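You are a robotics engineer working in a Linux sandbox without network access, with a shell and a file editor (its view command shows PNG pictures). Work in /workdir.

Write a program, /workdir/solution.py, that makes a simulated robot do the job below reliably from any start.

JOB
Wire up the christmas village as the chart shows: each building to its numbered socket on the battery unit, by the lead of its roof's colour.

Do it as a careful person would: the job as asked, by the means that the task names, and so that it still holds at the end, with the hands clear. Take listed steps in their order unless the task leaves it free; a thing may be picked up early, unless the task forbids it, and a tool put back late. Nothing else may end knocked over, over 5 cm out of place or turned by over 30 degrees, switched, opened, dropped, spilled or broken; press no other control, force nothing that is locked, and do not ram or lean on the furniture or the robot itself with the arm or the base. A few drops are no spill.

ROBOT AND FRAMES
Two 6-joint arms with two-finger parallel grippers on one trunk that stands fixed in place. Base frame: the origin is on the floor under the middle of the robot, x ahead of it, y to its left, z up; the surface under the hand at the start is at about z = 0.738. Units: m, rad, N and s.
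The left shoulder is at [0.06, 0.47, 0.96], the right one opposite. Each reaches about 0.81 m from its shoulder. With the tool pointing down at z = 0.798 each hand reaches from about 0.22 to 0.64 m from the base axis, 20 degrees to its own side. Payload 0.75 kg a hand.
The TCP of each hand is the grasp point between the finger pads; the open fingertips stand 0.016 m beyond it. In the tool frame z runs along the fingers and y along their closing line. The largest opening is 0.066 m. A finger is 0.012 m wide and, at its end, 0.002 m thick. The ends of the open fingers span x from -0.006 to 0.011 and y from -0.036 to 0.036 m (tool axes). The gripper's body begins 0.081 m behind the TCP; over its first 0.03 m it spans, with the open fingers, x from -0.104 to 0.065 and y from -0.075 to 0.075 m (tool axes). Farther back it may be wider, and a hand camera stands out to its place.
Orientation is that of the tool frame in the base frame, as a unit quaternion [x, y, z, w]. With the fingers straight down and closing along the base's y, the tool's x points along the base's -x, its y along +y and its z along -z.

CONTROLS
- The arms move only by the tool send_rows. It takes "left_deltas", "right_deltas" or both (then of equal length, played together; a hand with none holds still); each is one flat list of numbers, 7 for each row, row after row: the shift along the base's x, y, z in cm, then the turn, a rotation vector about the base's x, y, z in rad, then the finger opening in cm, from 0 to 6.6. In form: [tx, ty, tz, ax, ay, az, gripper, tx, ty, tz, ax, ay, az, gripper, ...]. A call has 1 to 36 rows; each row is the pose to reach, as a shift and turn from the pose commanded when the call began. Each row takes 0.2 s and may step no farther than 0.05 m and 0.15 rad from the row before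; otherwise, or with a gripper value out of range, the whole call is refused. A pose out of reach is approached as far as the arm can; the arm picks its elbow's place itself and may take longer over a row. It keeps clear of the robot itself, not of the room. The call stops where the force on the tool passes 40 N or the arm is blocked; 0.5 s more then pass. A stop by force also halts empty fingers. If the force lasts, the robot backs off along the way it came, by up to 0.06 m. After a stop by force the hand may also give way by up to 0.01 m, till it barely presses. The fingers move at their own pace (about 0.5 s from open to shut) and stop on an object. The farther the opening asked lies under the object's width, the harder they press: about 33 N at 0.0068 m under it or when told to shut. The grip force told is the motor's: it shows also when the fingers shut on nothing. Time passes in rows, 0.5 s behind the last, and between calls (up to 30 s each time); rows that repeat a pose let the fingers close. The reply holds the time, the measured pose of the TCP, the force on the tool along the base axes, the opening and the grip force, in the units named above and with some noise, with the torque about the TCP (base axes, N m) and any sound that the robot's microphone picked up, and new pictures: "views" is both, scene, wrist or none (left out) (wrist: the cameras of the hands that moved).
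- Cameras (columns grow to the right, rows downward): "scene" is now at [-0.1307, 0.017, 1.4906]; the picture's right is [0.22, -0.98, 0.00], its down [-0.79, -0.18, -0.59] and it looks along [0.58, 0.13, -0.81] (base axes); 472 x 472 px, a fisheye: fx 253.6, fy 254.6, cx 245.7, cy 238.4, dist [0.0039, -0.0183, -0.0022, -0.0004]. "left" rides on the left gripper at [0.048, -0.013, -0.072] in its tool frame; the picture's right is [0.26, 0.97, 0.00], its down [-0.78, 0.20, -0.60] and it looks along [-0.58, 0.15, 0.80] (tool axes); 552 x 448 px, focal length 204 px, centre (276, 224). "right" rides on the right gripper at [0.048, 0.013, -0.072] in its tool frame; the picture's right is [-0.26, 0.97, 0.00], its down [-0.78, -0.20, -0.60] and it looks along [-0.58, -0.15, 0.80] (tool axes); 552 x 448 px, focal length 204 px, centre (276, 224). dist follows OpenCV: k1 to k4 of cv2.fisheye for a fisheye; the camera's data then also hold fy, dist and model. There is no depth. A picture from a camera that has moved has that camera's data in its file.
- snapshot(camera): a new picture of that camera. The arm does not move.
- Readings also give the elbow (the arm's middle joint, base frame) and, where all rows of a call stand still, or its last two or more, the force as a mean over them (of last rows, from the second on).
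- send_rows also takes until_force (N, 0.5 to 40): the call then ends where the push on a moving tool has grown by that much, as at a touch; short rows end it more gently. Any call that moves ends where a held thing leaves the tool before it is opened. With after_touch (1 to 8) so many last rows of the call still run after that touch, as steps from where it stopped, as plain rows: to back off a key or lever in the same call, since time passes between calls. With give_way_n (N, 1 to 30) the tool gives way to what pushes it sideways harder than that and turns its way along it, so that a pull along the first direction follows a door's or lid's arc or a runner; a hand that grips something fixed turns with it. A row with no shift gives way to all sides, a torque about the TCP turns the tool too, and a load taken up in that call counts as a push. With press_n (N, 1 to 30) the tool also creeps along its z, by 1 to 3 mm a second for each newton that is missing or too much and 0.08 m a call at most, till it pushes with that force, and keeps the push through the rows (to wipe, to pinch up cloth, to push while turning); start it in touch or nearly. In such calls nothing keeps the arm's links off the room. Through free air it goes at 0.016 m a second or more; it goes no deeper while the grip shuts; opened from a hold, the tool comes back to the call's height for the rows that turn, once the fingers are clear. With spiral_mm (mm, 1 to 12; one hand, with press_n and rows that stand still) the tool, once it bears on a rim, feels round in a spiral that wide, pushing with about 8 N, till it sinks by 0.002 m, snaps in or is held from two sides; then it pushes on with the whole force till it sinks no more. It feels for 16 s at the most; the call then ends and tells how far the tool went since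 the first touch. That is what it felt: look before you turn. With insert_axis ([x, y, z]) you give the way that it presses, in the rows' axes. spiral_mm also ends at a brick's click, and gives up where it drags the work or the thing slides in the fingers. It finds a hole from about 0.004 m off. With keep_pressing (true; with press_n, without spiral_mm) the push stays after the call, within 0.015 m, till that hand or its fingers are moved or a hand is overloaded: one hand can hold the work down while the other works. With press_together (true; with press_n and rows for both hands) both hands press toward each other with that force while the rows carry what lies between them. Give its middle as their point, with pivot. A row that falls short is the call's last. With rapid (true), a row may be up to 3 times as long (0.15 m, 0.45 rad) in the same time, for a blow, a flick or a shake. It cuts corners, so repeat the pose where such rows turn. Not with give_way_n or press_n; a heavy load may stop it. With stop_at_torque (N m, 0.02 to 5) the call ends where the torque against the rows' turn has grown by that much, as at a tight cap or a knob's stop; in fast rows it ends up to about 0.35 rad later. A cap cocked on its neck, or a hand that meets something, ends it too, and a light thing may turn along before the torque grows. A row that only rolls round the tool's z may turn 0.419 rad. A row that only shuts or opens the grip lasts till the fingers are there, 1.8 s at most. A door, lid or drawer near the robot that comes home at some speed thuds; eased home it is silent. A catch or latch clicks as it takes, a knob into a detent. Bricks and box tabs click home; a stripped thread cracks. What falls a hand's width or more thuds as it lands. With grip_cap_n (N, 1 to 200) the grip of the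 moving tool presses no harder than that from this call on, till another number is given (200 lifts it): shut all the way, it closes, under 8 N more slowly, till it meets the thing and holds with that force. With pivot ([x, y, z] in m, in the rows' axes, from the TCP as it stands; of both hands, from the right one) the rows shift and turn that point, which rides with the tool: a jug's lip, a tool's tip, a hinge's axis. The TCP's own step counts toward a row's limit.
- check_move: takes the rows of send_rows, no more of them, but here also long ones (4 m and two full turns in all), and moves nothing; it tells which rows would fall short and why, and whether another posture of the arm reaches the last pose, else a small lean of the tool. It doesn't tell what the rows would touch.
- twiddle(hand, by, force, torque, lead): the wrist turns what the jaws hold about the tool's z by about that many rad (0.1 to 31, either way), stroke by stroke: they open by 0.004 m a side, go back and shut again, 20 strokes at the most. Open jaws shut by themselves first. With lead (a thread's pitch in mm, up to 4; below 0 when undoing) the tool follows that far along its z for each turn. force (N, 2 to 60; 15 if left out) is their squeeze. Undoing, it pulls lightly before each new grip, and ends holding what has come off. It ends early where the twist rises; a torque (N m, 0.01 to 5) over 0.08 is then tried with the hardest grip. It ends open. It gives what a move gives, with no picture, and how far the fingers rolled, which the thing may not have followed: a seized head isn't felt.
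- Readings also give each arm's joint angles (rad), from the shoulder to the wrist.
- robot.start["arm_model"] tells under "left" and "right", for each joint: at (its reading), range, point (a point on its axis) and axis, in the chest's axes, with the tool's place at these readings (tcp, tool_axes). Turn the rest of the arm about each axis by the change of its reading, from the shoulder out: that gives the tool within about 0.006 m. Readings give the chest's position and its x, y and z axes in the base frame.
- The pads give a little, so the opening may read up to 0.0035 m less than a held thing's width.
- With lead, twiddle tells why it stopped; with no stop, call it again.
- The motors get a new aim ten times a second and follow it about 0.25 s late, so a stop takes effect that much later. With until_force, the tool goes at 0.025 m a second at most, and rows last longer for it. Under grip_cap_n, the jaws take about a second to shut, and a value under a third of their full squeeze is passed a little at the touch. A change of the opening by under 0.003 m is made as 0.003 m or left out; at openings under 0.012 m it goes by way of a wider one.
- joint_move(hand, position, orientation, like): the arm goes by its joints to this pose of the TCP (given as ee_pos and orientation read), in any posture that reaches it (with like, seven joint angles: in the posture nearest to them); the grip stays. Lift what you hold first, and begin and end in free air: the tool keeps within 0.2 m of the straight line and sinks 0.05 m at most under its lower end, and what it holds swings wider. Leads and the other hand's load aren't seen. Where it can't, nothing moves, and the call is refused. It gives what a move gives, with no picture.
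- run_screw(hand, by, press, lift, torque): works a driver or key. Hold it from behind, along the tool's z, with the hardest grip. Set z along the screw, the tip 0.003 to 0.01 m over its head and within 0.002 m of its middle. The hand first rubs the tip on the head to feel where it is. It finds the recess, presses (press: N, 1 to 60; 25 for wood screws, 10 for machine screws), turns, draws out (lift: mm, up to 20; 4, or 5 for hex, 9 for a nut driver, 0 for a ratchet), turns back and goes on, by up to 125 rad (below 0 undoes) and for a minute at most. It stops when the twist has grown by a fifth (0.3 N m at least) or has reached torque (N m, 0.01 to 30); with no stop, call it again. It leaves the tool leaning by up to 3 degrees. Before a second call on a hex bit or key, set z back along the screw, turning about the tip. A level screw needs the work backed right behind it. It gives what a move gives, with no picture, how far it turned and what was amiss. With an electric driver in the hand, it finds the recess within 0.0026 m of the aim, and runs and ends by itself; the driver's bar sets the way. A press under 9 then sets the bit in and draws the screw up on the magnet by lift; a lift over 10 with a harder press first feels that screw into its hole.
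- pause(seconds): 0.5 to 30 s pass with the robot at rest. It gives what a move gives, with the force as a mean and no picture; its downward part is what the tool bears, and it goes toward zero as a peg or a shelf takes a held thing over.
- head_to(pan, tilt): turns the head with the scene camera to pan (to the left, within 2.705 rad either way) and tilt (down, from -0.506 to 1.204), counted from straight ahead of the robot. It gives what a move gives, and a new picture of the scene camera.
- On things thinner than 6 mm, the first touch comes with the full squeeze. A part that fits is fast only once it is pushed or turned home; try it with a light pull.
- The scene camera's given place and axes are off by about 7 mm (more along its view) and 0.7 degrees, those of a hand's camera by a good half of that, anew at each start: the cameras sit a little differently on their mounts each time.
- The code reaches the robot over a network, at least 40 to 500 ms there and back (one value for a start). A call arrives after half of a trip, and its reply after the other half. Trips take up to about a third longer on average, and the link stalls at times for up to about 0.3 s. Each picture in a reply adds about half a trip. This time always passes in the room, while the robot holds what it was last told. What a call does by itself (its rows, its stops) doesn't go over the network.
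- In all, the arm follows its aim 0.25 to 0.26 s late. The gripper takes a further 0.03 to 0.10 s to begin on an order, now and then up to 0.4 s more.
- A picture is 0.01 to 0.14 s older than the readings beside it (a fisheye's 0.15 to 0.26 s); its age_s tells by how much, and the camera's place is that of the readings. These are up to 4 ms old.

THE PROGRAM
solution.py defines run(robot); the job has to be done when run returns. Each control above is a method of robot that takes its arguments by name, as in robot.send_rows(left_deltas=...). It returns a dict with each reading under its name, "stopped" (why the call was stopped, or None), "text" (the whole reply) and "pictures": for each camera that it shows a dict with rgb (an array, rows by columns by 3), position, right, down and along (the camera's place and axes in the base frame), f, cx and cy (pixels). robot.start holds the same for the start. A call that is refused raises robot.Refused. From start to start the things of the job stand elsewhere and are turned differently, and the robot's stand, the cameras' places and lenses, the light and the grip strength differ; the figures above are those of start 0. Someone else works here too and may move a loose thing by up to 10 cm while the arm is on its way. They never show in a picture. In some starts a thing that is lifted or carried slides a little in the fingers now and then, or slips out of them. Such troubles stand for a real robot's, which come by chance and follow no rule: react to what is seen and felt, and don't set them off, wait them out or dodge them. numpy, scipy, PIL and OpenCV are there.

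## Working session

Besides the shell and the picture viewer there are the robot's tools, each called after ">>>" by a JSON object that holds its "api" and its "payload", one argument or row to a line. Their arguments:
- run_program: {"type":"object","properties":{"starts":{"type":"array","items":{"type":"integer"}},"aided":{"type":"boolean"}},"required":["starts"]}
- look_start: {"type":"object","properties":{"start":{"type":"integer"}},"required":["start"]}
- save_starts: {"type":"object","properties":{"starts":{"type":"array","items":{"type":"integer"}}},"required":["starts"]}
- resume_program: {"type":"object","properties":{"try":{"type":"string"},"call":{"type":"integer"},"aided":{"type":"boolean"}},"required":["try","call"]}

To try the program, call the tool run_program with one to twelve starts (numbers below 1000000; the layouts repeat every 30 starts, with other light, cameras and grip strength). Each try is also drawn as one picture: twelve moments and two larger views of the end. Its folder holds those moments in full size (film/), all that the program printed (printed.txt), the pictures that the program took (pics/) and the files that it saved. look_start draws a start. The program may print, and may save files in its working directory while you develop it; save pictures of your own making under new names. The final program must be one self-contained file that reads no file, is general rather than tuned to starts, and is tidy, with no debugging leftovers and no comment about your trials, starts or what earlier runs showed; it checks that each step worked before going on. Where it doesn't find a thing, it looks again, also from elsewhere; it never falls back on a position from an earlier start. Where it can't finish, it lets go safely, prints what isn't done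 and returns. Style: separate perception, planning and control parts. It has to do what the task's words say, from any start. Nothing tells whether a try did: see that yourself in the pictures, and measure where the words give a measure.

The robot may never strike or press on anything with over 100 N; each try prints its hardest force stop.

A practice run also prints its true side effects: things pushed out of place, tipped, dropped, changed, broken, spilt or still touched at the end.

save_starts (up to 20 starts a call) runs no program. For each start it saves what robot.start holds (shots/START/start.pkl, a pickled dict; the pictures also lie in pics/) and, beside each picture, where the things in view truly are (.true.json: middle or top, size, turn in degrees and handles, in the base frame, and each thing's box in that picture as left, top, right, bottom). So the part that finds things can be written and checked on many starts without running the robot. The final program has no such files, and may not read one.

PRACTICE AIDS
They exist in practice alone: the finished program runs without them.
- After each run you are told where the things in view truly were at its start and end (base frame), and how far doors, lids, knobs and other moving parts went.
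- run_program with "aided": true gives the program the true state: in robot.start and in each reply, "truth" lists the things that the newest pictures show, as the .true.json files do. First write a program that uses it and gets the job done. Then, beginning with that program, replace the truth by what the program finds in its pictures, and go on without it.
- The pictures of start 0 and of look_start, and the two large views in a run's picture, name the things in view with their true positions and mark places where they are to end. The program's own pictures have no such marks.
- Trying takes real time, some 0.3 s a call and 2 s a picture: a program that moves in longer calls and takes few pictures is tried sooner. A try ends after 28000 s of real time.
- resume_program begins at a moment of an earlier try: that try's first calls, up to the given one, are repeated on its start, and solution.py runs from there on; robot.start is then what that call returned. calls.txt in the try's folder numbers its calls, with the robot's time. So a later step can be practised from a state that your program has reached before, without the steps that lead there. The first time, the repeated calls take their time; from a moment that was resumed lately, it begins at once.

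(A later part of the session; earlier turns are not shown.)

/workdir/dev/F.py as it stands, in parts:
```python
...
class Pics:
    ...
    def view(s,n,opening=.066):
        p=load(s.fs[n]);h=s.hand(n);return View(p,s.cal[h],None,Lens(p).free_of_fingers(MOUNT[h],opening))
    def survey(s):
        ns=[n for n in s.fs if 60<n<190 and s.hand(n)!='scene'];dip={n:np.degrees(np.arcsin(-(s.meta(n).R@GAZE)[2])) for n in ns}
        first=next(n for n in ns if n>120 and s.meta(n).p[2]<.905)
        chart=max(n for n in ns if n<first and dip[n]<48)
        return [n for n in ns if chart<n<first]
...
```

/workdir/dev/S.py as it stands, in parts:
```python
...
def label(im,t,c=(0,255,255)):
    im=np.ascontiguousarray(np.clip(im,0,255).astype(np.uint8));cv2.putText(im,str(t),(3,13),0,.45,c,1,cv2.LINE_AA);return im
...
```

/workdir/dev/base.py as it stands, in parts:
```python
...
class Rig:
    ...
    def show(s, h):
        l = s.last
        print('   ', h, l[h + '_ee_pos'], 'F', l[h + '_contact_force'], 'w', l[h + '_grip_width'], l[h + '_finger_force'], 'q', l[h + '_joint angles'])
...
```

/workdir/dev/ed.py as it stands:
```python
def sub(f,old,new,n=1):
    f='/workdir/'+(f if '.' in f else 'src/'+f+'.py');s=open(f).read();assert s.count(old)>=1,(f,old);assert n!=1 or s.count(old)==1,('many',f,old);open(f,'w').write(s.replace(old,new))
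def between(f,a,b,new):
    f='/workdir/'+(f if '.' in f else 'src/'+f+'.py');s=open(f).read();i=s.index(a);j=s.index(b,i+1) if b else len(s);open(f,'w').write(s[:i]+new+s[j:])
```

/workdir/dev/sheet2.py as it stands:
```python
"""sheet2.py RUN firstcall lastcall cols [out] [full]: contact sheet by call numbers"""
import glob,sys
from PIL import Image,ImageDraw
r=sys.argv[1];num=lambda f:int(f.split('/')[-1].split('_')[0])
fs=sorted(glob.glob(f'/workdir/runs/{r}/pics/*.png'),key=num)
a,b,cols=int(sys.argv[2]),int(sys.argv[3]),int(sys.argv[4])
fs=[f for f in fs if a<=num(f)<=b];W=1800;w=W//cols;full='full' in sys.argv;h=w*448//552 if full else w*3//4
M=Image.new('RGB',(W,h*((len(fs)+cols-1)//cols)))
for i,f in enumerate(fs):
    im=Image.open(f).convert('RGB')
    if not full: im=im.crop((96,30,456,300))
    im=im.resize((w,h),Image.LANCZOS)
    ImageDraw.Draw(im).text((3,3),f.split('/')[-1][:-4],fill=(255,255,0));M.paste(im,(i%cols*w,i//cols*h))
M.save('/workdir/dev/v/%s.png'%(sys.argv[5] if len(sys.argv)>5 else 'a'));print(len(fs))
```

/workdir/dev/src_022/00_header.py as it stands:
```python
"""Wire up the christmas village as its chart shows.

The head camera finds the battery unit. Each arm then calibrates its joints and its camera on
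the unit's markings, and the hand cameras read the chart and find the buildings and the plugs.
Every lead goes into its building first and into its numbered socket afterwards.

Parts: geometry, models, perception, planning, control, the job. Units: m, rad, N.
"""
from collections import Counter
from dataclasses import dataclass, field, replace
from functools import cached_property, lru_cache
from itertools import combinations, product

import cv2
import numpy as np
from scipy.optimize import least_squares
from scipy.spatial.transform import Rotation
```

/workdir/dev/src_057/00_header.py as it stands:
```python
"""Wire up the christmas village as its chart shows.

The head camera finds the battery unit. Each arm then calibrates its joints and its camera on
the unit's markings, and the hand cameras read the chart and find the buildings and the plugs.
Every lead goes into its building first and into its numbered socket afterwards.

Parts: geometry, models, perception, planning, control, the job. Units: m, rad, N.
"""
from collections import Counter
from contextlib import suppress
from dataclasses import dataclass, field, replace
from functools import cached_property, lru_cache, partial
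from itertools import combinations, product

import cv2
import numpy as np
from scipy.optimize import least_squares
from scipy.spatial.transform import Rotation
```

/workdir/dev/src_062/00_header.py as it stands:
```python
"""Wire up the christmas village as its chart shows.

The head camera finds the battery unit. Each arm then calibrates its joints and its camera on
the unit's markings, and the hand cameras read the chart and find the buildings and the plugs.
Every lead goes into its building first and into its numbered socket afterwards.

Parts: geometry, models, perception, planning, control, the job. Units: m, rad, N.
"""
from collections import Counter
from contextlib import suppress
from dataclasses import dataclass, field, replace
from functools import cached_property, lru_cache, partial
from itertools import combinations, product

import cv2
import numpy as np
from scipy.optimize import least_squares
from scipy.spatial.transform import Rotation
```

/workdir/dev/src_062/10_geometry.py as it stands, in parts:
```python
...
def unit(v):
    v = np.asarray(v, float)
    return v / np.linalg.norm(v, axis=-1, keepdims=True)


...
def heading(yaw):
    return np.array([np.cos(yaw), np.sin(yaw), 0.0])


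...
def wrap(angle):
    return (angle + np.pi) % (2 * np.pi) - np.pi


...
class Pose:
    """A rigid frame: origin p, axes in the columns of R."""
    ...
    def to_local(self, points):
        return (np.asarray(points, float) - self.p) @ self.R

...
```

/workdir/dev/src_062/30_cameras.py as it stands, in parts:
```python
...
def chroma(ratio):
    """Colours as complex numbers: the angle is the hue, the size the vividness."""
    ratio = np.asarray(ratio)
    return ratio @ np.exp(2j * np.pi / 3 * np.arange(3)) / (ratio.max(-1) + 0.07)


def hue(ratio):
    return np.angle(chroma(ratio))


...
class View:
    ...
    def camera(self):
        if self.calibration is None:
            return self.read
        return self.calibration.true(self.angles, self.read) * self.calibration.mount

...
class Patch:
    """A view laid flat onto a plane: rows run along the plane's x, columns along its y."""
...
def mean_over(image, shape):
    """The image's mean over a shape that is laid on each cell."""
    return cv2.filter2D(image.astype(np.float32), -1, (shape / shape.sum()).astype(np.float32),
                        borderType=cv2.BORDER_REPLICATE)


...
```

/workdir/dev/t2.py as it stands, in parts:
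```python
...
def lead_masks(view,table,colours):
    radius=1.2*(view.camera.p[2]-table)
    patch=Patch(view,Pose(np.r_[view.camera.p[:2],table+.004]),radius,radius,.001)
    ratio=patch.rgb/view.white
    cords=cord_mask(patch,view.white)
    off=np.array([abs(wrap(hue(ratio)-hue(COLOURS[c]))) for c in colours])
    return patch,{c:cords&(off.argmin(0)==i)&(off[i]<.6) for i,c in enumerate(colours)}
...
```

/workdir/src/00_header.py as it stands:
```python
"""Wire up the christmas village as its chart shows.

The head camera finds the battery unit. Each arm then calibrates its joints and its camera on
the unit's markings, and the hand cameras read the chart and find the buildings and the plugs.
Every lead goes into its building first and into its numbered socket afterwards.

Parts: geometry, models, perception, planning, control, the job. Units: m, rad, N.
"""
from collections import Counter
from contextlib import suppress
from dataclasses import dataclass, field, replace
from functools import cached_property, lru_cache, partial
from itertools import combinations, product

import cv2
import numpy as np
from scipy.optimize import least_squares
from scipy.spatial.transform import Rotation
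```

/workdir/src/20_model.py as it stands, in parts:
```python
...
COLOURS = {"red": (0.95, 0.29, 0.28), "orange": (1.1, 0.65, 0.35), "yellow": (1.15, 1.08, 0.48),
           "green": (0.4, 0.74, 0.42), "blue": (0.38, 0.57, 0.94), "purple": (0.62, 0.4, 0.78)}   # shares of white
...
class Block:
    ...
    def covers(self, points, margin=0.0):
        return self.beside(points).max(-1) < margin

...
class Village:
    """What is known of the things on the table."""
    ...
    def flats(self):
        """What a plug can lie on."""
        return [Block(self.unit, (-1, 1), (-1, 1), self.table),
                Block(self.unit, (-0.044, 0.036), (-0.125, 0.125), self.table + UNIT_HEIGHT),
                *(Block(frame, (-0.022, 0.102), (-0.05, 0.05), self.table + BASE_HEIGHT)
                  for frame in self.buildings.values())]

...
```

View /workdir/dev/v/a.png

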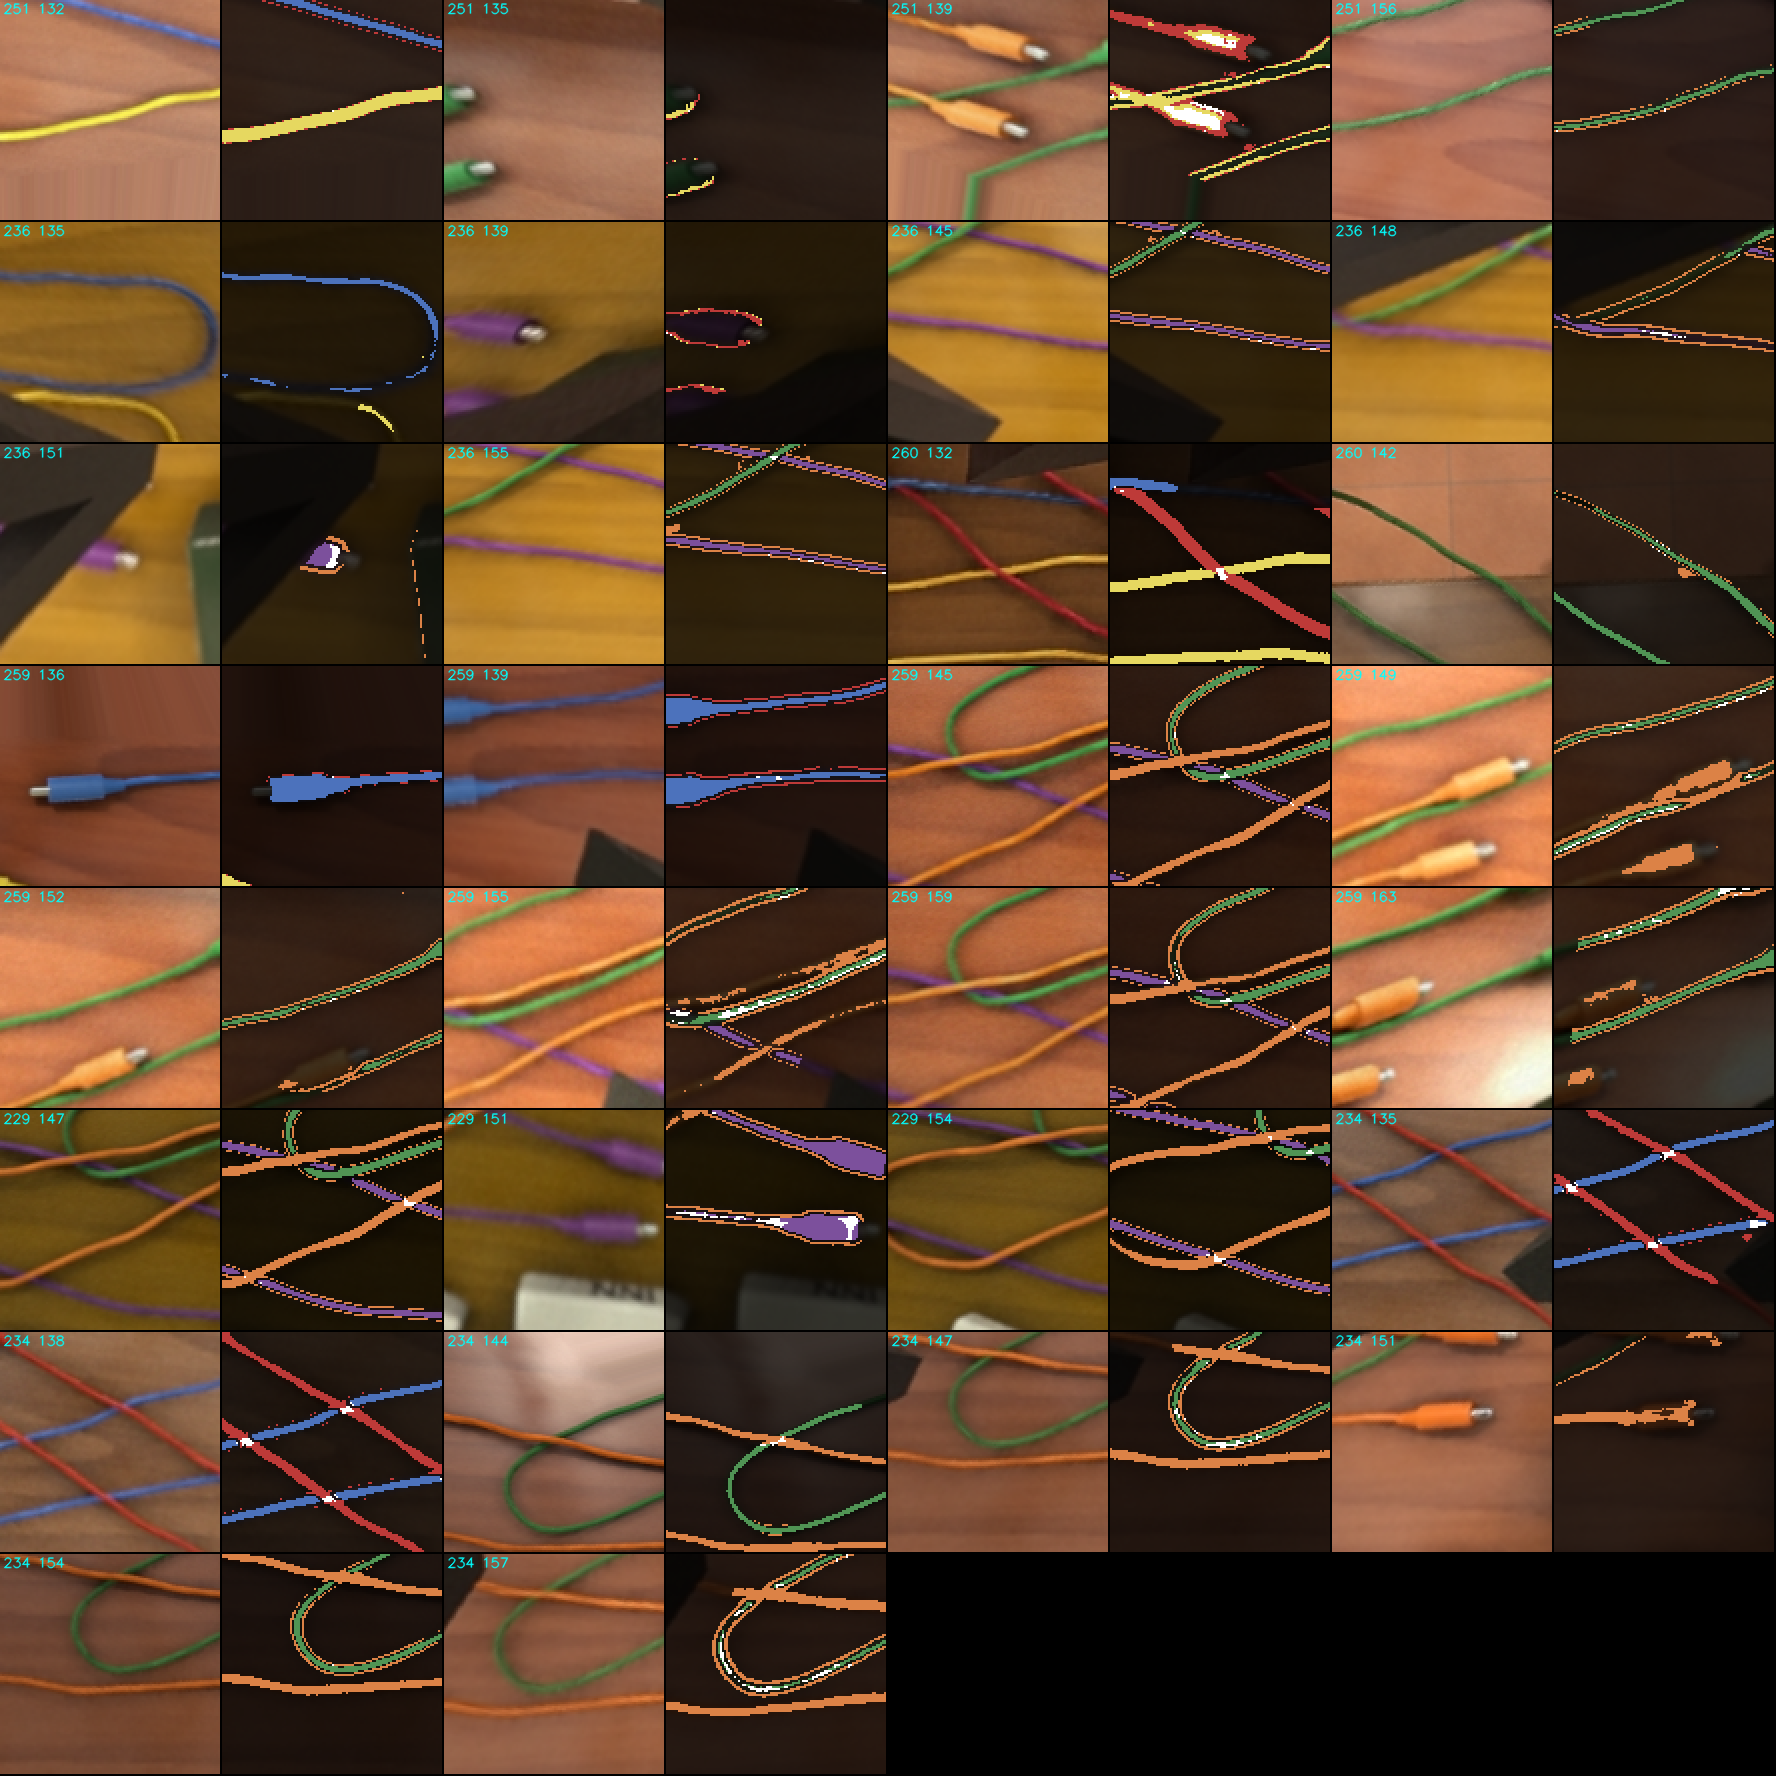

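```bash
cd /workdir/runs; prev=""; for d in $(ls -d 0*_* | awk -F_ '!s[$1]++'); do t=$(grep -A7 -E "^def (working_order|work_order|order_of)" $d/solution.py | sed '/^$/q'| cut -c1-220); if [ "$t" != "$prev" ]; then echo "== $d"; echo "$t"; prev="$t"; fi; done; ls ../dev | tr '\n' ' '; for d in 049* 050* 057* 062* 064*; do echo -n "$(( ${d#*start} % 30 )):$(wc -l < $d/calls.txt) "; done | tr ' ' '\n' | sort -n | awk -F: '{a[$1]=a[$1]" "$2} END{for(i=0;i<30;i++) printf "%d:%s | ", i, a[i]}'
```

```text
== 017_start0
def working_order(village):
    """Buildings first, from the outside in, while the unit is still bare; then the sockets, so that
    a cord trails over as few empty ones as can be."""
    def aside(end):
        return village.socket(end).p[1] - village.unit.p[1]
== 024_start36
def working_order(village):
    """Lead by lead from the farthest on, so that no cord is drawn across plugs that still lie there."""
    def distance(colour):
        return max((plug.middle[0] for plug in village.loose if plug.colour == colour and plug.score > SURE_PLUG_SCORE), default=0)
== 025_start43
def working_order(village):
    """One side of the table after the other, each from its farthest lead on, so that few cords fall on loose plugs."""
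    def turn_of(colour):
        reach = max((plug.middle[0] for plug in village.loose if plug.colour == colour and plug.score > SURE), default=0)
        return village.unit.to_local(village.buildings[colour].p)[1] > 0, -reach
== 032_start62
def working_order(village):
    """One side of the table after the other, each from its farthest lead on, so that few cords fall on loose plugs."""
    def turn_of(colour):
        return village.side(colour), -max((plug.middle[0] for plug in village.plugs(colour, LIKELY)), default=0)
F.py S.py T.png __pycache__ aims.py all.py base.py body.py build.sh cal4.pkl calib.pkl calib.py calstudy.py cam.py cast.py cast2.py circ.txt cramp.py crop.py e.py e1.py e2.py ed.py ends.py ent.py faces.pkl faces.py final_049.py final_057.py final_062.py final_063.py fit.py hardset.py kv.py l017_0.pkl l017_1.pkl l017_2.pkl l017_3.pkl l019_0.pkl l019_1.pkl lab.py lay.pkl lay30.py lint.py mkdb.py mklay.py mkset.py mont.py mont2.py moved.py mv.py note.py over.py over2.py over3.py over4.py pic.py plan.py plugfit.py pluglab.py plugset.py plugshow.py plugtest.py push.py resume.py seq.py sheet.py sheet2.py src_022 src_057 src_062 st.py stands.py start_scene.py story.py sum.py t.py t1.py t2.py t_pinch.txt tail.py top.py tr.py trials.py v wall.py wd.py wd2.pkl wd2.py x1.py x2.py x3.py x4.py 0: 648 750 | 1: 732 872 | 2: 697 717 | 3: 665 667 | 4: 753 902 | 5: 644 668 | 6: 653 673 | 7: 717 | 8: 664 736 | 9: 662 734 | 10: 646 652 | 11: 1028 1688 | 12: 702 | 13: 738 835 | 14: 773 800 811 843 | 15: 720 746 918 | 16: 837 | 17: 691 713 | 18: 708 764 | 19: 684 752 828 | 20: 1479 703 991 | 21: 699 746 | 22: 712 | 23: 1356 653 | 24: 753 829 | 25: 643 676 | 26: 1054 687 | 27: 656 | 28: 635 636 | 29: 654 658 | grep: 002_start1/solution.py: No such file or directory
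```

```bash
cd /workdir; python dev/sheet2.py 064_start260 425 830 9 a
```

```text
74
```

View /workdir/dev/v/a.png

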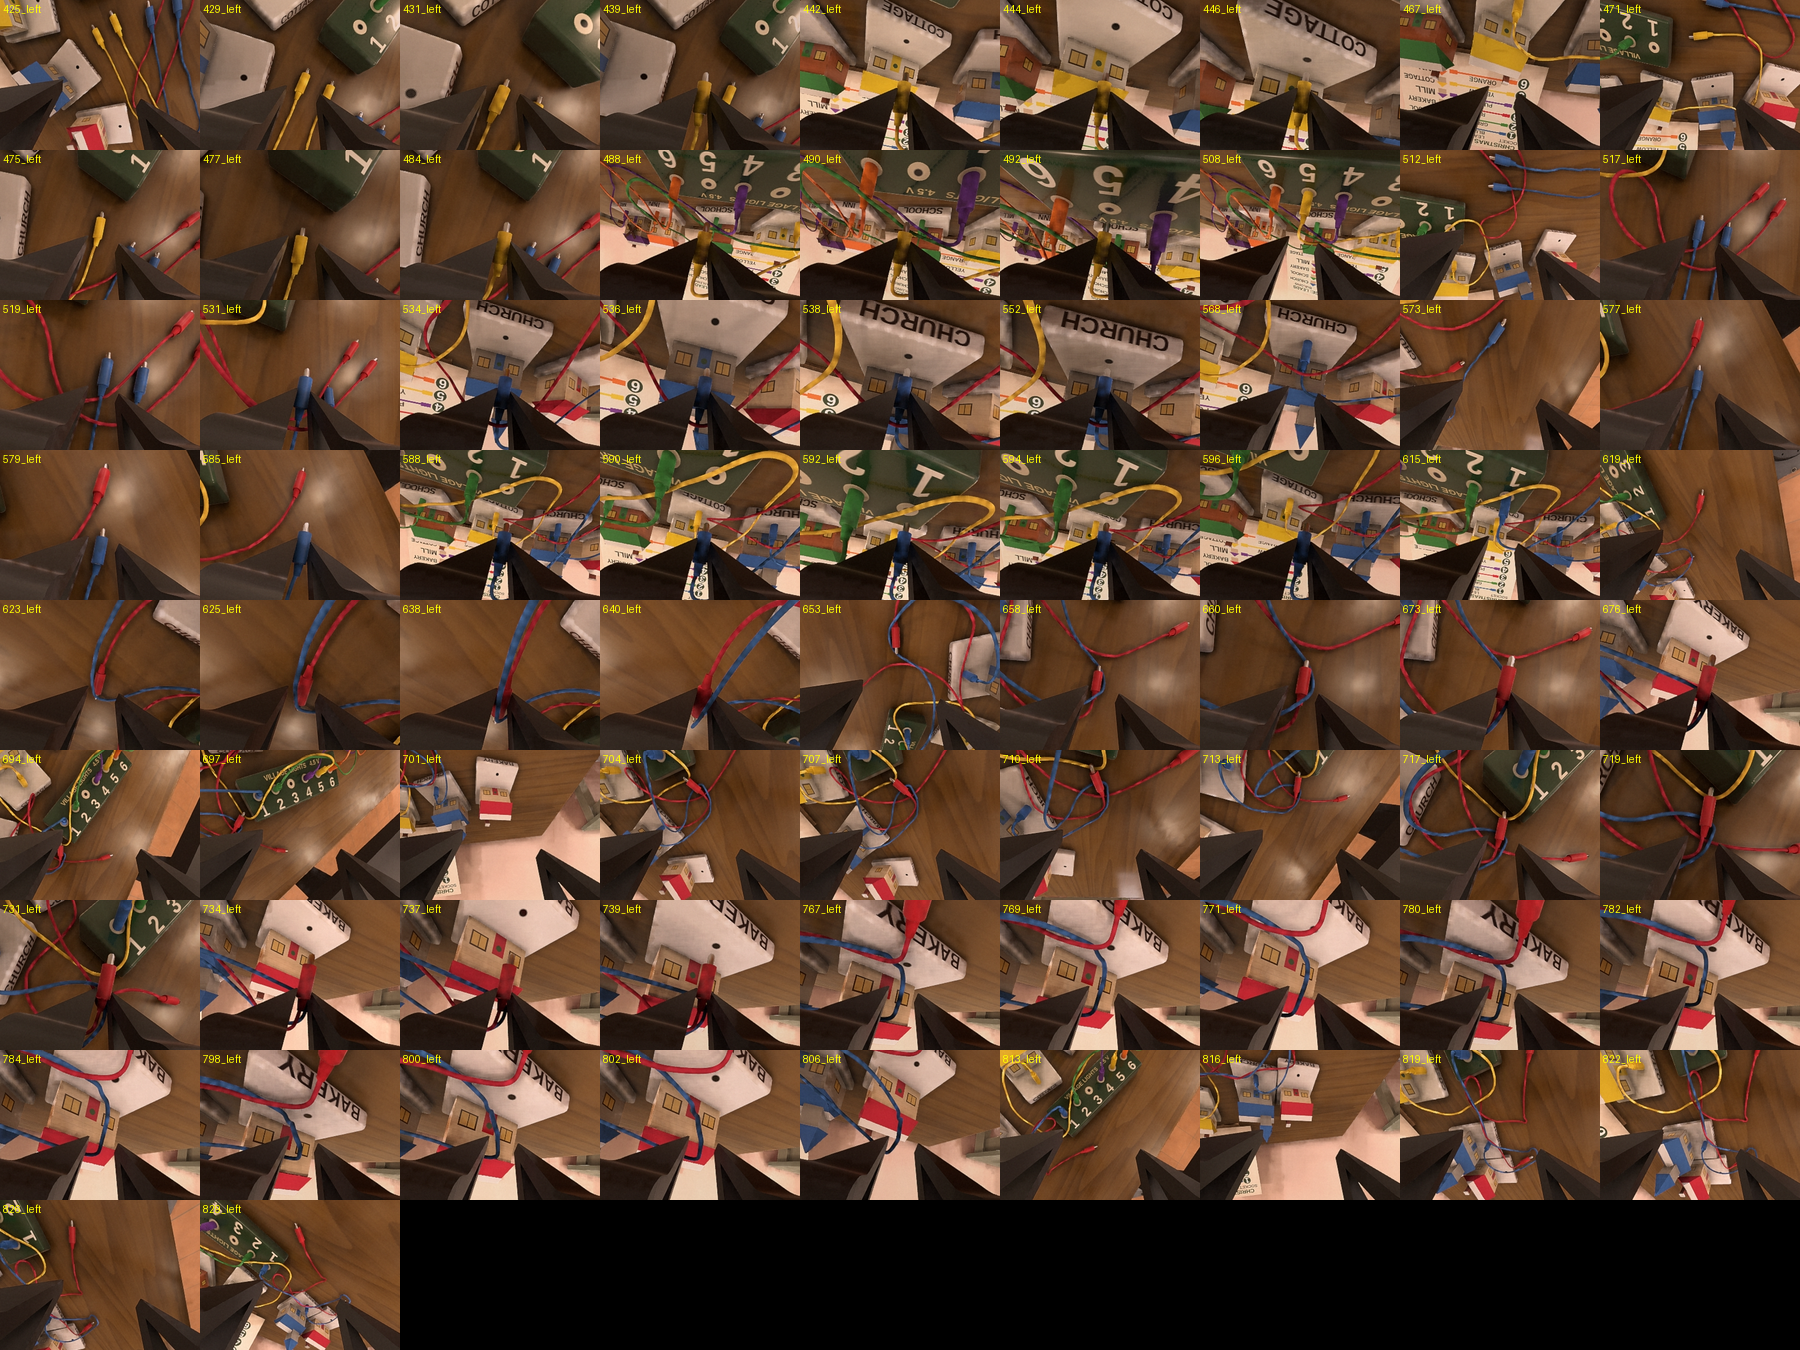

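```bash
cd /workdir/dev; cat >> ../src/34z_cords.py <<'E'


def cord_colours(patch, white):
    """For each cell that shows a lead the number of its colour, for the others -1."""
    ratio = patch.rgb / white
    ground = cv2.medianBlur(patch.rgb.astype(np.uint8), 31) / white
    rich, off_table = np.ptp(ratio, axis=-1), abs(wrap(hue(ratio) - hue(ground)))
    stands_out = (rich > 1.25 * np.ptp(ground, axis=-1) + 0.04) | (off_table > 0.9) & (abs(chroma(ratio)) > 0.15)
    nearest = abs(wrap(hue(ratio)[..., None] - hue(list(COLOURS.values())))).argmin(-1)
    return np.where(patch.seen & stands_out, nearest, -1)


def overlaps(view, village):
    """For pairs of colours (upper, lower): in how many cells the one is seen to break the line of the other."""
    radius = view.camera.p[2] - village.table
    patch = Patch(view, Pose(np.r_[view.camera.p[:2], village.table + 0.004]), 1.2 * radius, 1.2 * radius, 0.001)
    patch.seen &= ~np.any([flat.covers(patch.points, 0.02) for flat in village.flats()[1:]], 0)
    numbers, names = np.pad(cord_colours(patch, view.white), 20, constant_values=-1), list(COLOURS)
    cells, steps = np.argwhere(numbers >= 0), np.r_[-19:-7:2, 9:20:2]
    own, broken = numbers[tuple(cells.T)], np.full(len(cells), -1)
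    for yaw in np.radians(range(0, 180, 4)):
        line = numbers[tuple((cells[:, None] + np.round(np.outer(steps, heading(yaw)[:2])).astype(int)).T)]
        broken = np.where((line == line[0]).all(0) & (line[0] >= 0) & (line[0] != own), line[0], broken)
    return Counter((names[upper], names[lower]) for upper, lower in zip(own, broken) if lower >= 0)
E
cat > t3.py <<'E'
from F import *
rank=['red','orange','yellow','green','blue','purple'];L={'red','blue','yellow'}
for r in sorted(names(),key=lambda r:int(r.split('start')[1])%30):
    P=Pics(r);vil=Village(table=.74,unit=P.unit);vil.buildings={i:Pose(np.r_[P.unit.p[0]+.13,y,0]) for i,y in enumerate(np.arange(-.5,.5,.1))}|{-i-1:Pose(np.r_[P.unit.p[0]+.26,y,0]) for i,y in enumerate(np.arange(-.5,.5,.1))}
    C=Counter();t=time.time()
    for n in P.survey(): C+=overlaps(P.view(n),vil)
    print(int(r.split('start')[1])%30,r[-3:],' '.join(f"{a[0]}/{b[0]}:{n}{'' if rank.index(a)<rank.index(b) else '!'}" for (a,b),n in sorted(C.items()) if (a in L)==(b in L)))
print(time.time()-t)
E
python t3.py
```

```text
0 240 o/g:5 r/b:1
1 211 p/o:14! r/b:2
2 212 r/b:1
3 213 b/r:1! r/b:3
4 154 Traceback (most recent call last):
  File "/workdir/dev/t3.py", line 6, in <module>
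    for n in P.survey(): C+=overlaps(P.view(n),vil)
             ~~~~~~~~^^
  File "/workdir/dev/F.py", line 31, in survey
    first=next(n for n in ns if n>120 and s.meta(n).p[2]<.905)
StopIteration
```

```bash
cd /workdir/dev; sed -i 's/s.meta(n).p\[2\]<.905)/s.meta(n).p[2]<.915)/; s/60<n<190/60<n<215/' F.py; cat > t4.py <<'E'
from F import *
ims=[]
for a in sys.argv[1:]:
    r,n=a.split(':');P=Pics([x for x in names() if x.endswith('t'+r)][-1])
    v=P.view(int(n) if int(n)>20 else P.survey()[int(n)]);p=Patch(v,Pose(np.r_[v.camera.p[:2],.744]),.22,.22,.001);N=cord_colours(p,v.white)
    lab=np.where(N[...,None]>=0,np.array(list(COLOURS.values()))[N]*210,p.rgb*.2);ims+=[label(p.rgb,a),lab]
show(ims,4)
E
python t4.py 251:156 236:155 260:132 259:159 240:0 213:0 211:2 234:135
```

```text
(no output)
```

View /workdir/dev/v/a.png

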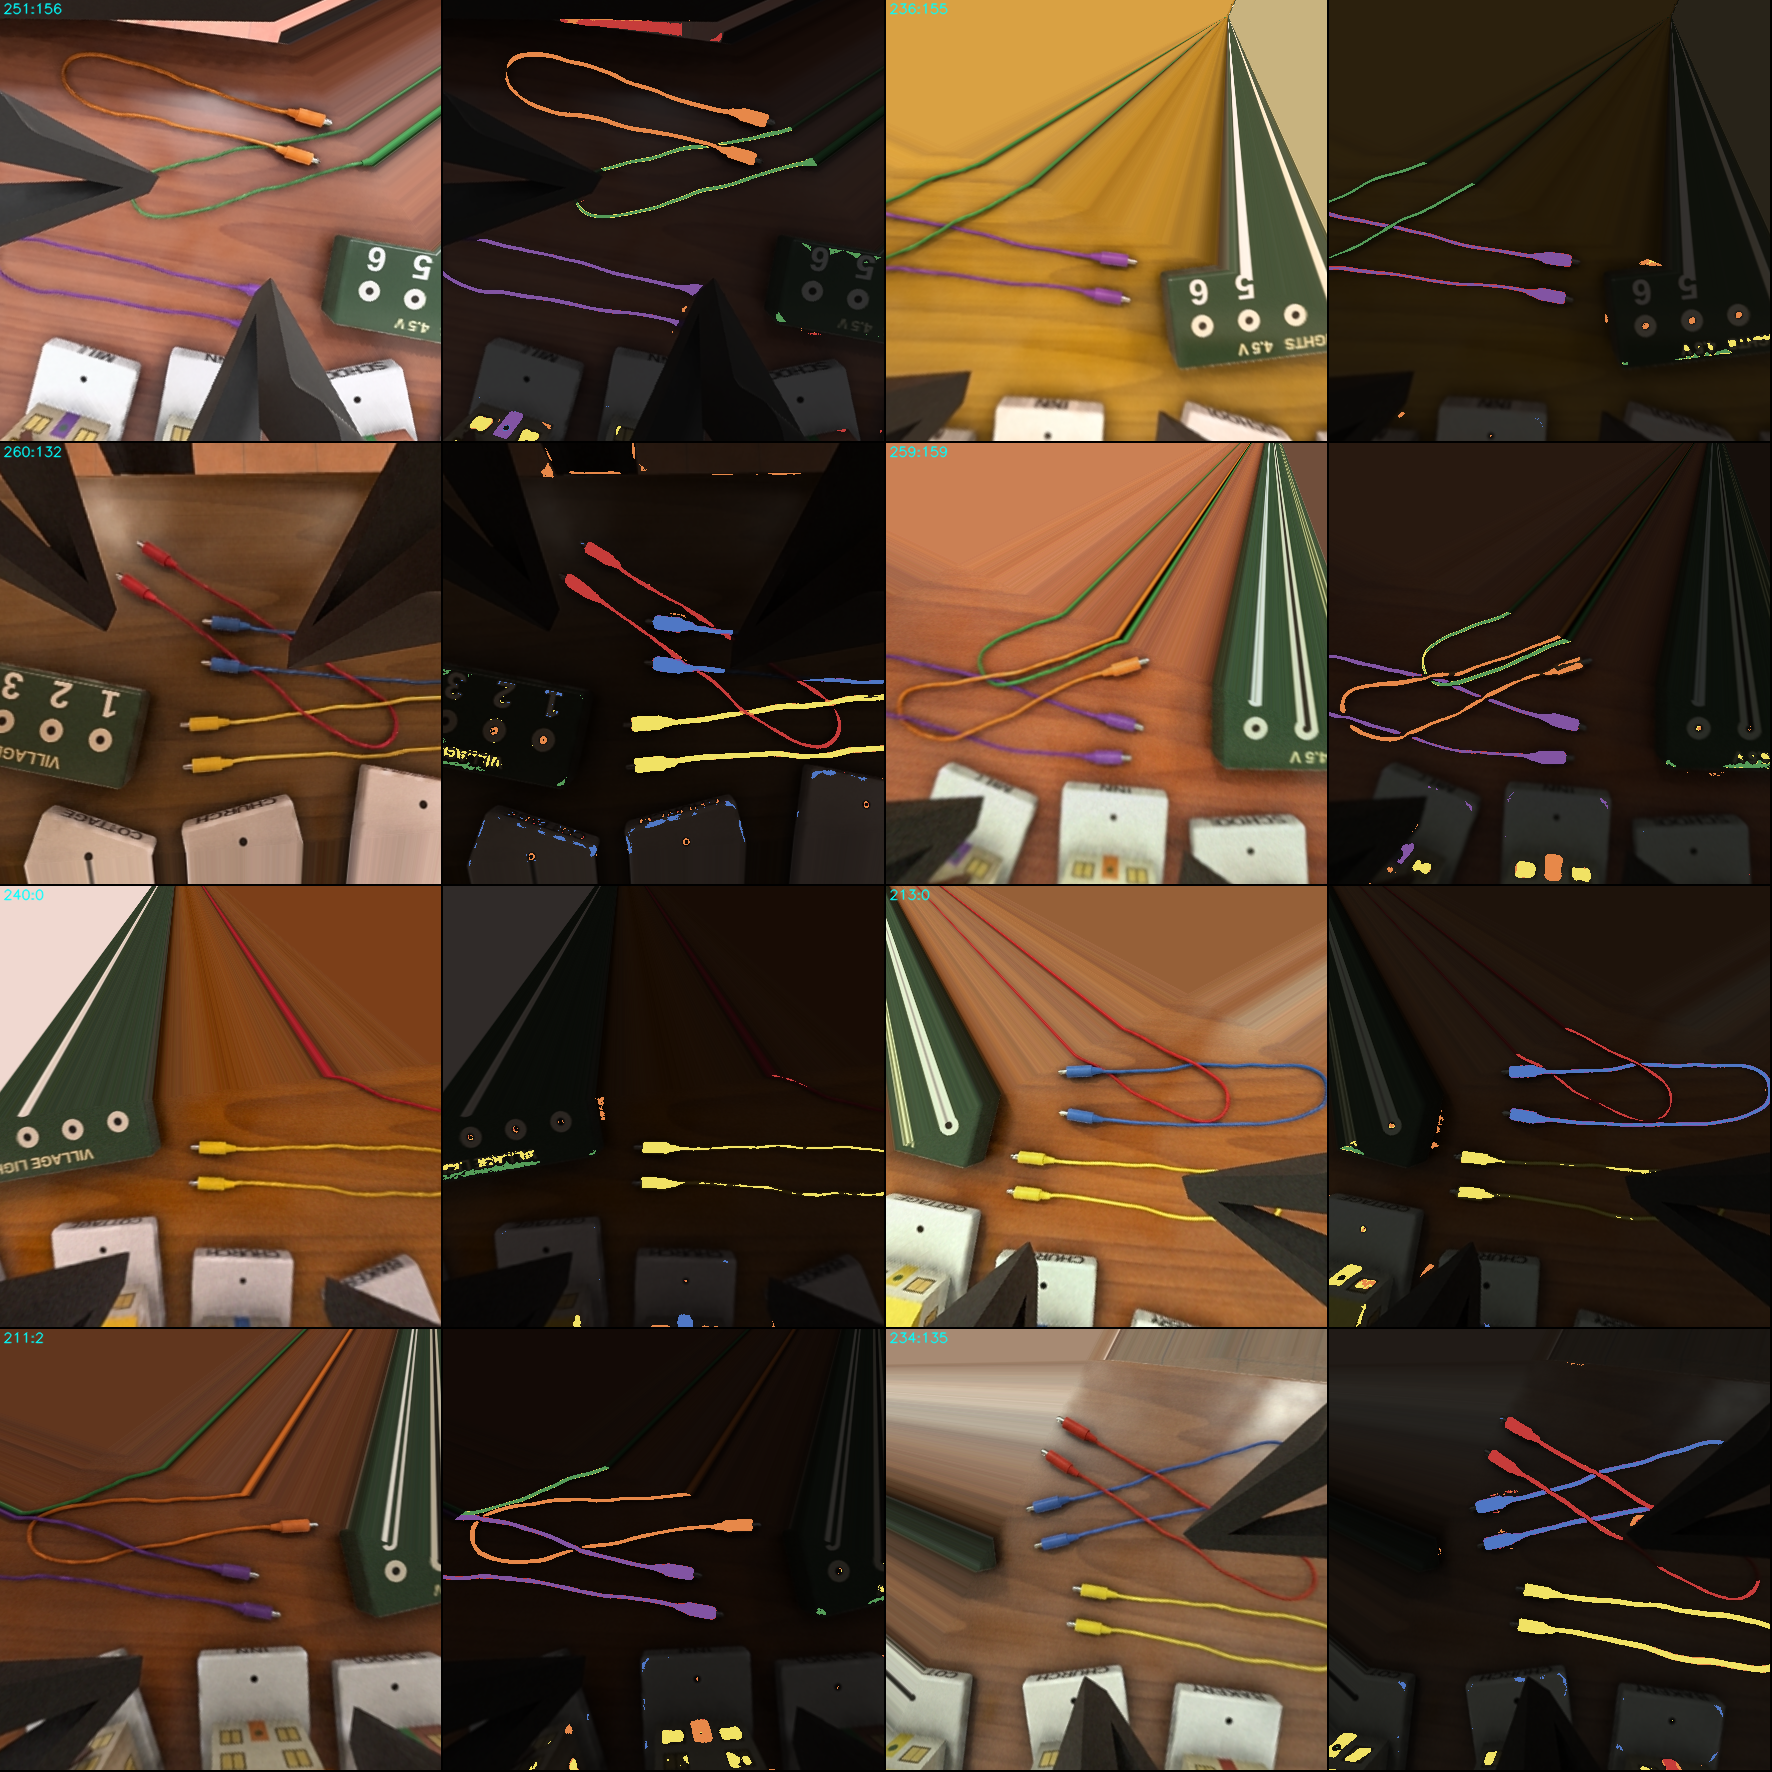

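```bash
cd /workdir/dev; python - <<'E'
from ed import *
between('34z_cords','def cord_colours',None,'''def lead_masks(patch, white):
    """For each colour, the cells that show a lead of it."""
    ratio, ground = patch.rgb / white, cv2.medianBlur(patch.rgb.astype(np.uint8), 31) / white
    richer = np.ptp(ratio, axis=-1) / (np.ptp(ground, axis=-1) + 0.03)
    off_table = abs(wrap(hue(ratio) - hue(ground))) * (abs(chroma(ratio)) > 0.15)
    stands_out = patch.seen & ((richer > 1.25) | (off_table > 0.9) | (richer > 0.85) & (off_table > 0.22))
    nearest = abs(wrap(hue(ratio)[..., None] - hue(list(COLOURS.values())))).argmin(-1)
    return {colour: stands_out & (nearest == number) for number, colour in enumerate(COLOURS)}


def overlaps(view, village):
    """For pairs of colours (upper, lower): in how many cells the one is seen to break the line of the other."""
    radius = 1.2 * (view.camera.p[2] - village.table)
    patch = Patch(view, Pose(np.r_[view.camera.p[:2], village.table + 0.004]), radius, radius, 0.001)
    patch.seen &= ~np.any([flat.covers(patch.points, 0.02) for flat in village.flats()[1:]], 0)
    masks = {colour: np.pad(mask, 20) for colour, mask in lead_masks(patch, view.white).items()}
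    lines = np.round([np.outer(np.r_[-19:-7:2, 9:20:2], heading(yaw)[:2]) for yaw in np.radians(range(0, 180, 6))])
    counts = Counter()
    for upper, lower in permutations(masks, 2):
        broken = mean_over(masks[lower], np.ones((3, 3))) > 0.2
        cells = np.argwhere(masks[upper] & ~broken)[:, None, None] + lines.astype(int)
        counts[upper, lower] = broken[cells[..., 0], cells[..., 1]].all(-1).any(-1).sum()
    return +counts
''')
E
grep -n import ../src/00_header.py; sed -i 's/from itertools import combinations, product/from itertools import combinations, permutations, product/' ../src/00_header.py; python t3.py | paste -sd'|'
```

```text
9:from collections import Counter
10:from contextlib import suppress
11:from dataclasses import dataclass, field, replace
12:from functools import cached_property, lru_cache, partial
13:from itertools import combinations, product
15:import cv2
16:import numpy as np
17:from scipy.optimize import least_squares
18:from scipy.spatial.transform import Rotation
0 240 b/r:27! g/o:1! o/g:28 r/b:9|1 211 o/p:6 p/o:52! r/b:4|2 212 |3 213 b/r:34! o/g:1 r/b:17|4 154 o/p:4 p/o:2!|4 214 o/p:36 p/o:20! r/b:1|5 215 r/b:12 r/y:3|6 216 b/r:18! r/b:5 r/y:16 y/r:5!|7 217 b/r:2! o/g:36|8 218 b/y:5! o/g:1 y/b:22|9 219 b/r:14! o/p:52 p/o:80! r/b:22|10 220 b/r:1! g/o:42! o/g:27|11 221 g/o:1! o/g:9 p/o:10!|11 221 g/o:2! o/g:11 p/o:2!|11 251 b/r:3! b/y:3! o/g:11 r/b:6|12 222 r/b:42 r/y:2|13 103 g/o:7! p/o:17! r/b:1|13 103 g/o:10! p/o:12! r/b:8|13 223 o/g:1|14 194 b/y:3! o/p:123 p/o:67! y/b:47|14 194 b/y:5! o/g:2 o/p:122 p/o:62! r/b:2 y/b:41|14 224 b/y:9! o/p:56 p/o:111! r/b:2 y/b:27|14 224 b/y:13! o/p:41 p/o:10! r/b:2 y/b:24|14 254 b/y:3! p/o:1! r/b:17 y/b:18|14 284 b/y:2! g/o:2! o/p:15 p/o:5! y/b:22|14 314 b/y:7! g/o:8! o/p:23 p/o:17! r/b:12 y/b:21|14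 344 o/p:37 p/o:10! y/b:20|14 374 o/p:8 r/b:2 y/b:22|15 105 g/o:6! o/g:72 p/o:8! r/b:10|15 105 g/o:1! o/g:38 p/o:8! r/b:14|15 105 g/o:3! o/g:42 p/o:8! r/b:10|15 225 g/o:11! o/g:75 r/b:6|15 255 b/r:2! g/o:14! o/g:85 r/b:10|16 226 o/g:50 r/b:13|17 107 o/p:20 p/g:38! p/o:1! r/b:11|17 227 o/p:37 p/g:41! p/o:16!|18 228 b/r:6! r/b:83|19 229 g/p:7 o/p:101 p/o:12!|19 229 g/p:15 o/p:104 p/o:4!|19 259 g/p:8 o/p:78 p/o:13! r/b:3Traceback (most recent call last):
  File "/workdir/dev/t3.py", line 6, in <module>
    for n in P.survey(): C+=overlaps(P.view(n),vil)
             ~~~~~~~~^^
  File "/workdir/dev/F.py", line 31, in survey
    first=next(n for n in ns if n>120 and s.meta(n).p[2]<.915)
StopIteration
```

```bash
cd /workdir/dev; sed -i 's/first=next(n for n in ns if n>120 and s.meta(n).p\[2\]<.915)/low=min(s.meta(n).p[2] for n in ns if n>130);first=next(n for n in ns if n>125 and s.meta(n).p[2]<max(.915,low+.05))/' F.py; cat > t5.py <<'E'
from F import *
from scipy import ndimage as ni
ims=[];L={'red','blue','yellow'}
for r in sys.argv[1:]:
  P=Pics([x for x in names() if x.endswith('t'+r)][-1]);done=[]
  for n in P.survey():
    v=P.view(n);p=Patch(v,Pose(np.r_[v.camera.p[:2],.744]),.28,.28,.001);loc=P.unit.to_local(p.points);p.seen&=(abs(loc[...,1])>.145)&(loc[...,0]<.09)|(loc[...,0]<-.064)
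    masks={c:np.pad(m,20) for c,m in lead_masks(p,v.white).items()};rgb=np.pad(p.rgb,((45,45),(45,45),(0,0)))
    lines=np.round([np.outer(np.r_[-19:-7:2, 9:20:2], heading(yaw)[:2]) for yaw in np.radians(range(0, 180, 6))])
    for u,l in permutations(masks,2):
        if (u in L)!=(l in L): continue
        b=mean_over(masks[l],np.ones((3,3)))>.2;c0=np.argwhere(masks[u]&~b);c=c0[:,None,None]+lines.astype(int);hit=c0[b[c[...,0],c[...,1]].all(-1).any(-1)]
        while len(hit):
            near=np.linalg.norm(hit-hit[0],axis=1)<10;m=hit[near].mean(0).astype(int)+25;hit=hit[~near]
            if near.sum()>=3: ims.append(label(cv2.resize(rgb[m[0]-25:m[0]+25,m[1]-25:m[1]+25],None,fx=3,fy=3,interpolation=cv2.INTER_CUBIC),f'{r} {u[0]}/{l[0]} {near.sum()}'))
show(ims,12)
E
python t5.py 240 213 219 220 216 224 221 103 227
```

```text
(no output)
```

View /workdir/dev/v/a.png

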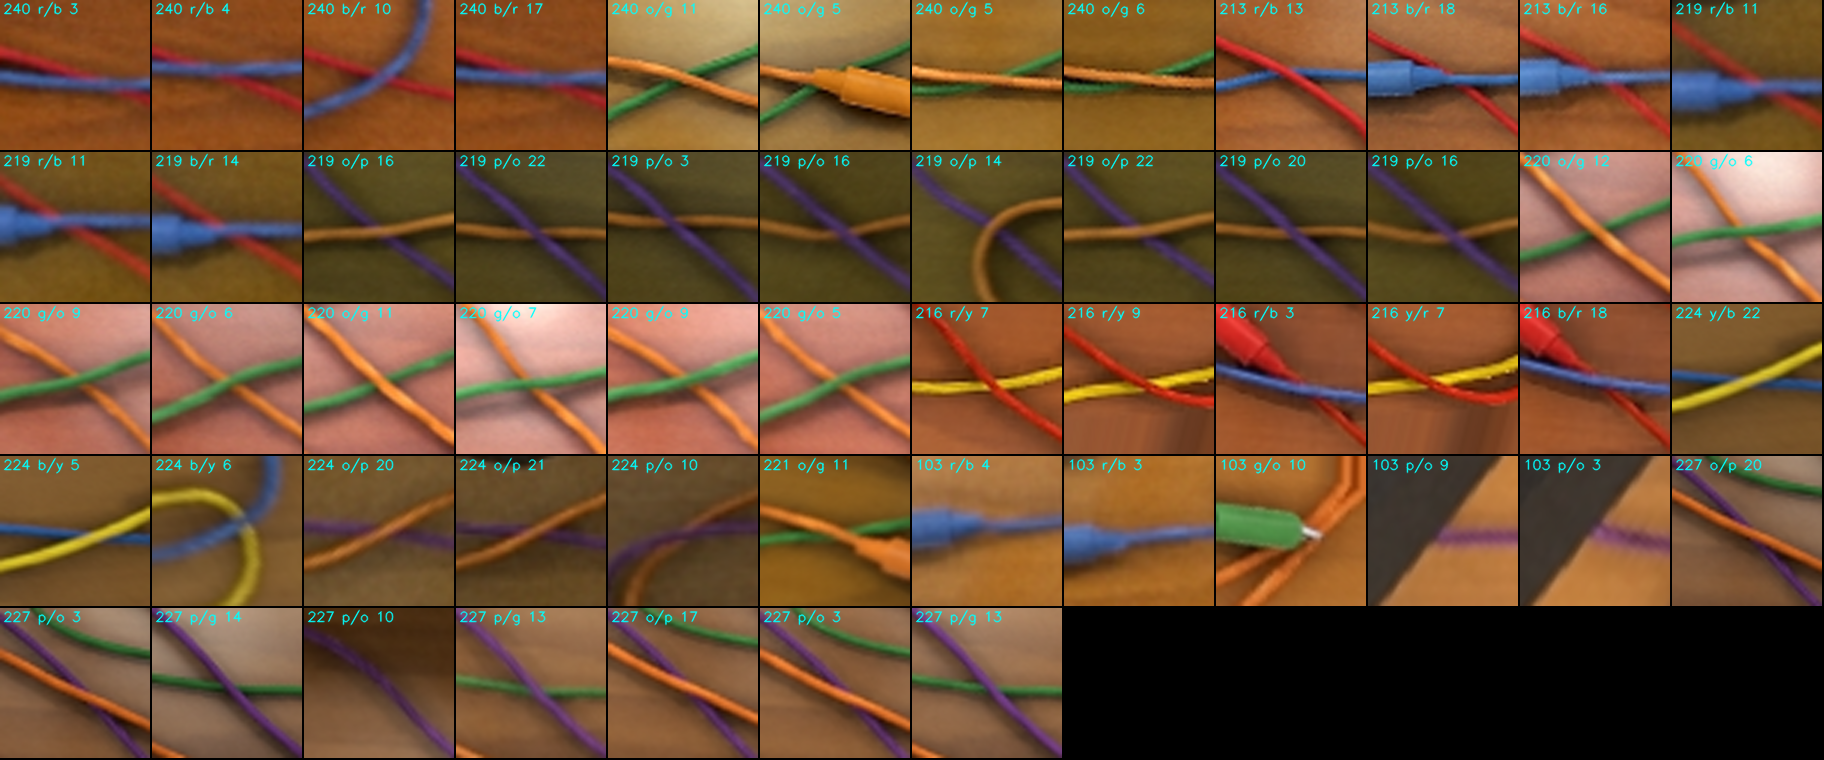

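```bash
cd /workdir/dev; cat > t6.py <<'E'
from F import *
ims=[]
for a in sys.argv[1:]:
    r,n=a.split(':');P=Pics([x for x in names() if x.endswith('t'+r)][-1]);v=P.view(int(n))
    ims.append(label(cv2.resize(np.clip(v.rgb*200/v.white,0,255)[100:360,190:370],None,fx=2.5,fy=2.5,interpolation=cv2.INTER_CUBIC),a))
show(ims,4)
E
python t6.py 233:525 236:264 260:531 260:673 260:731 236:956 236:1035 236:1110; awk '$1>=895 && $1<=975 {printf "%s:%s:%s ", $1,$2,substr($4,1,4)}' ../runs/064_start236/calls.txt
```

```text
895:1484.6:send 896:1489.6:send 897:1491.9:send 898:1493.2:send 899:1495.6:send 900:1496.9:send 901:1499.5:send 902:1500.8:send 903:1502.2:send 904:1503.4:send 905:1504.9:send 906:1507.3:send 907:1510.2:send 908:1511.4:paus 909:1512.8:send 910:1512.9:snap 911:1520.9:send 912:1522.1:paus 913:1522.2:snap 914:1527.7:send 915:1528.8:paus 916:1529.0:snap 917:1532.5:send 918:1533.6:paus 919:1533.8:snap 920:1537.2:send 921:1538.4:paus 922:1538.5:snap 923:1545.0:send 924:1546.1:paus 925:1552.8:send 926:1554.0:paus 927:1554.1:snap 928:1561.8:send 929:1563.0:paus 930:1564.4:send 931:1571.9:send 932:1573.0:paus 933:1573.2:snap 934:1575.2:send 935:1575.3:snap 936:1577.1:send 937:1578.7:send 938:1580.0:send 939:1581.4:send 940:1582.7:send 941:1584.1:send 942:1586.7:send 943:1589.4:send 944:1590.6:paus 945:1592.0:send 946:1592.1:snap 947:1600.2:send 948:1601.3:paus 949:1601.4:snap 950:1607.7:send 951:1608.8:paus 952:1609.0:snap 953:1612.7:send 954:1613.9:paus 955:1614.0:snap 956:1616.5:send 957:1617.6:paus 958:1617.7:snap 959:1623.7:send 960:1624.8:paus 961:1631.5:send 962:1632.7:paus 963:1632.8:snap 964:1640.6:send 965:1641.7:paus 966:1643.2:send 967:1650.0:send 968:1651.2:paus 969:1651.3:snap 970:1653.3:send 971:1653.5:snap 972:1655.3:send 973:1656.9:send 974:1658.1:send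 975:1659.6:send 
```

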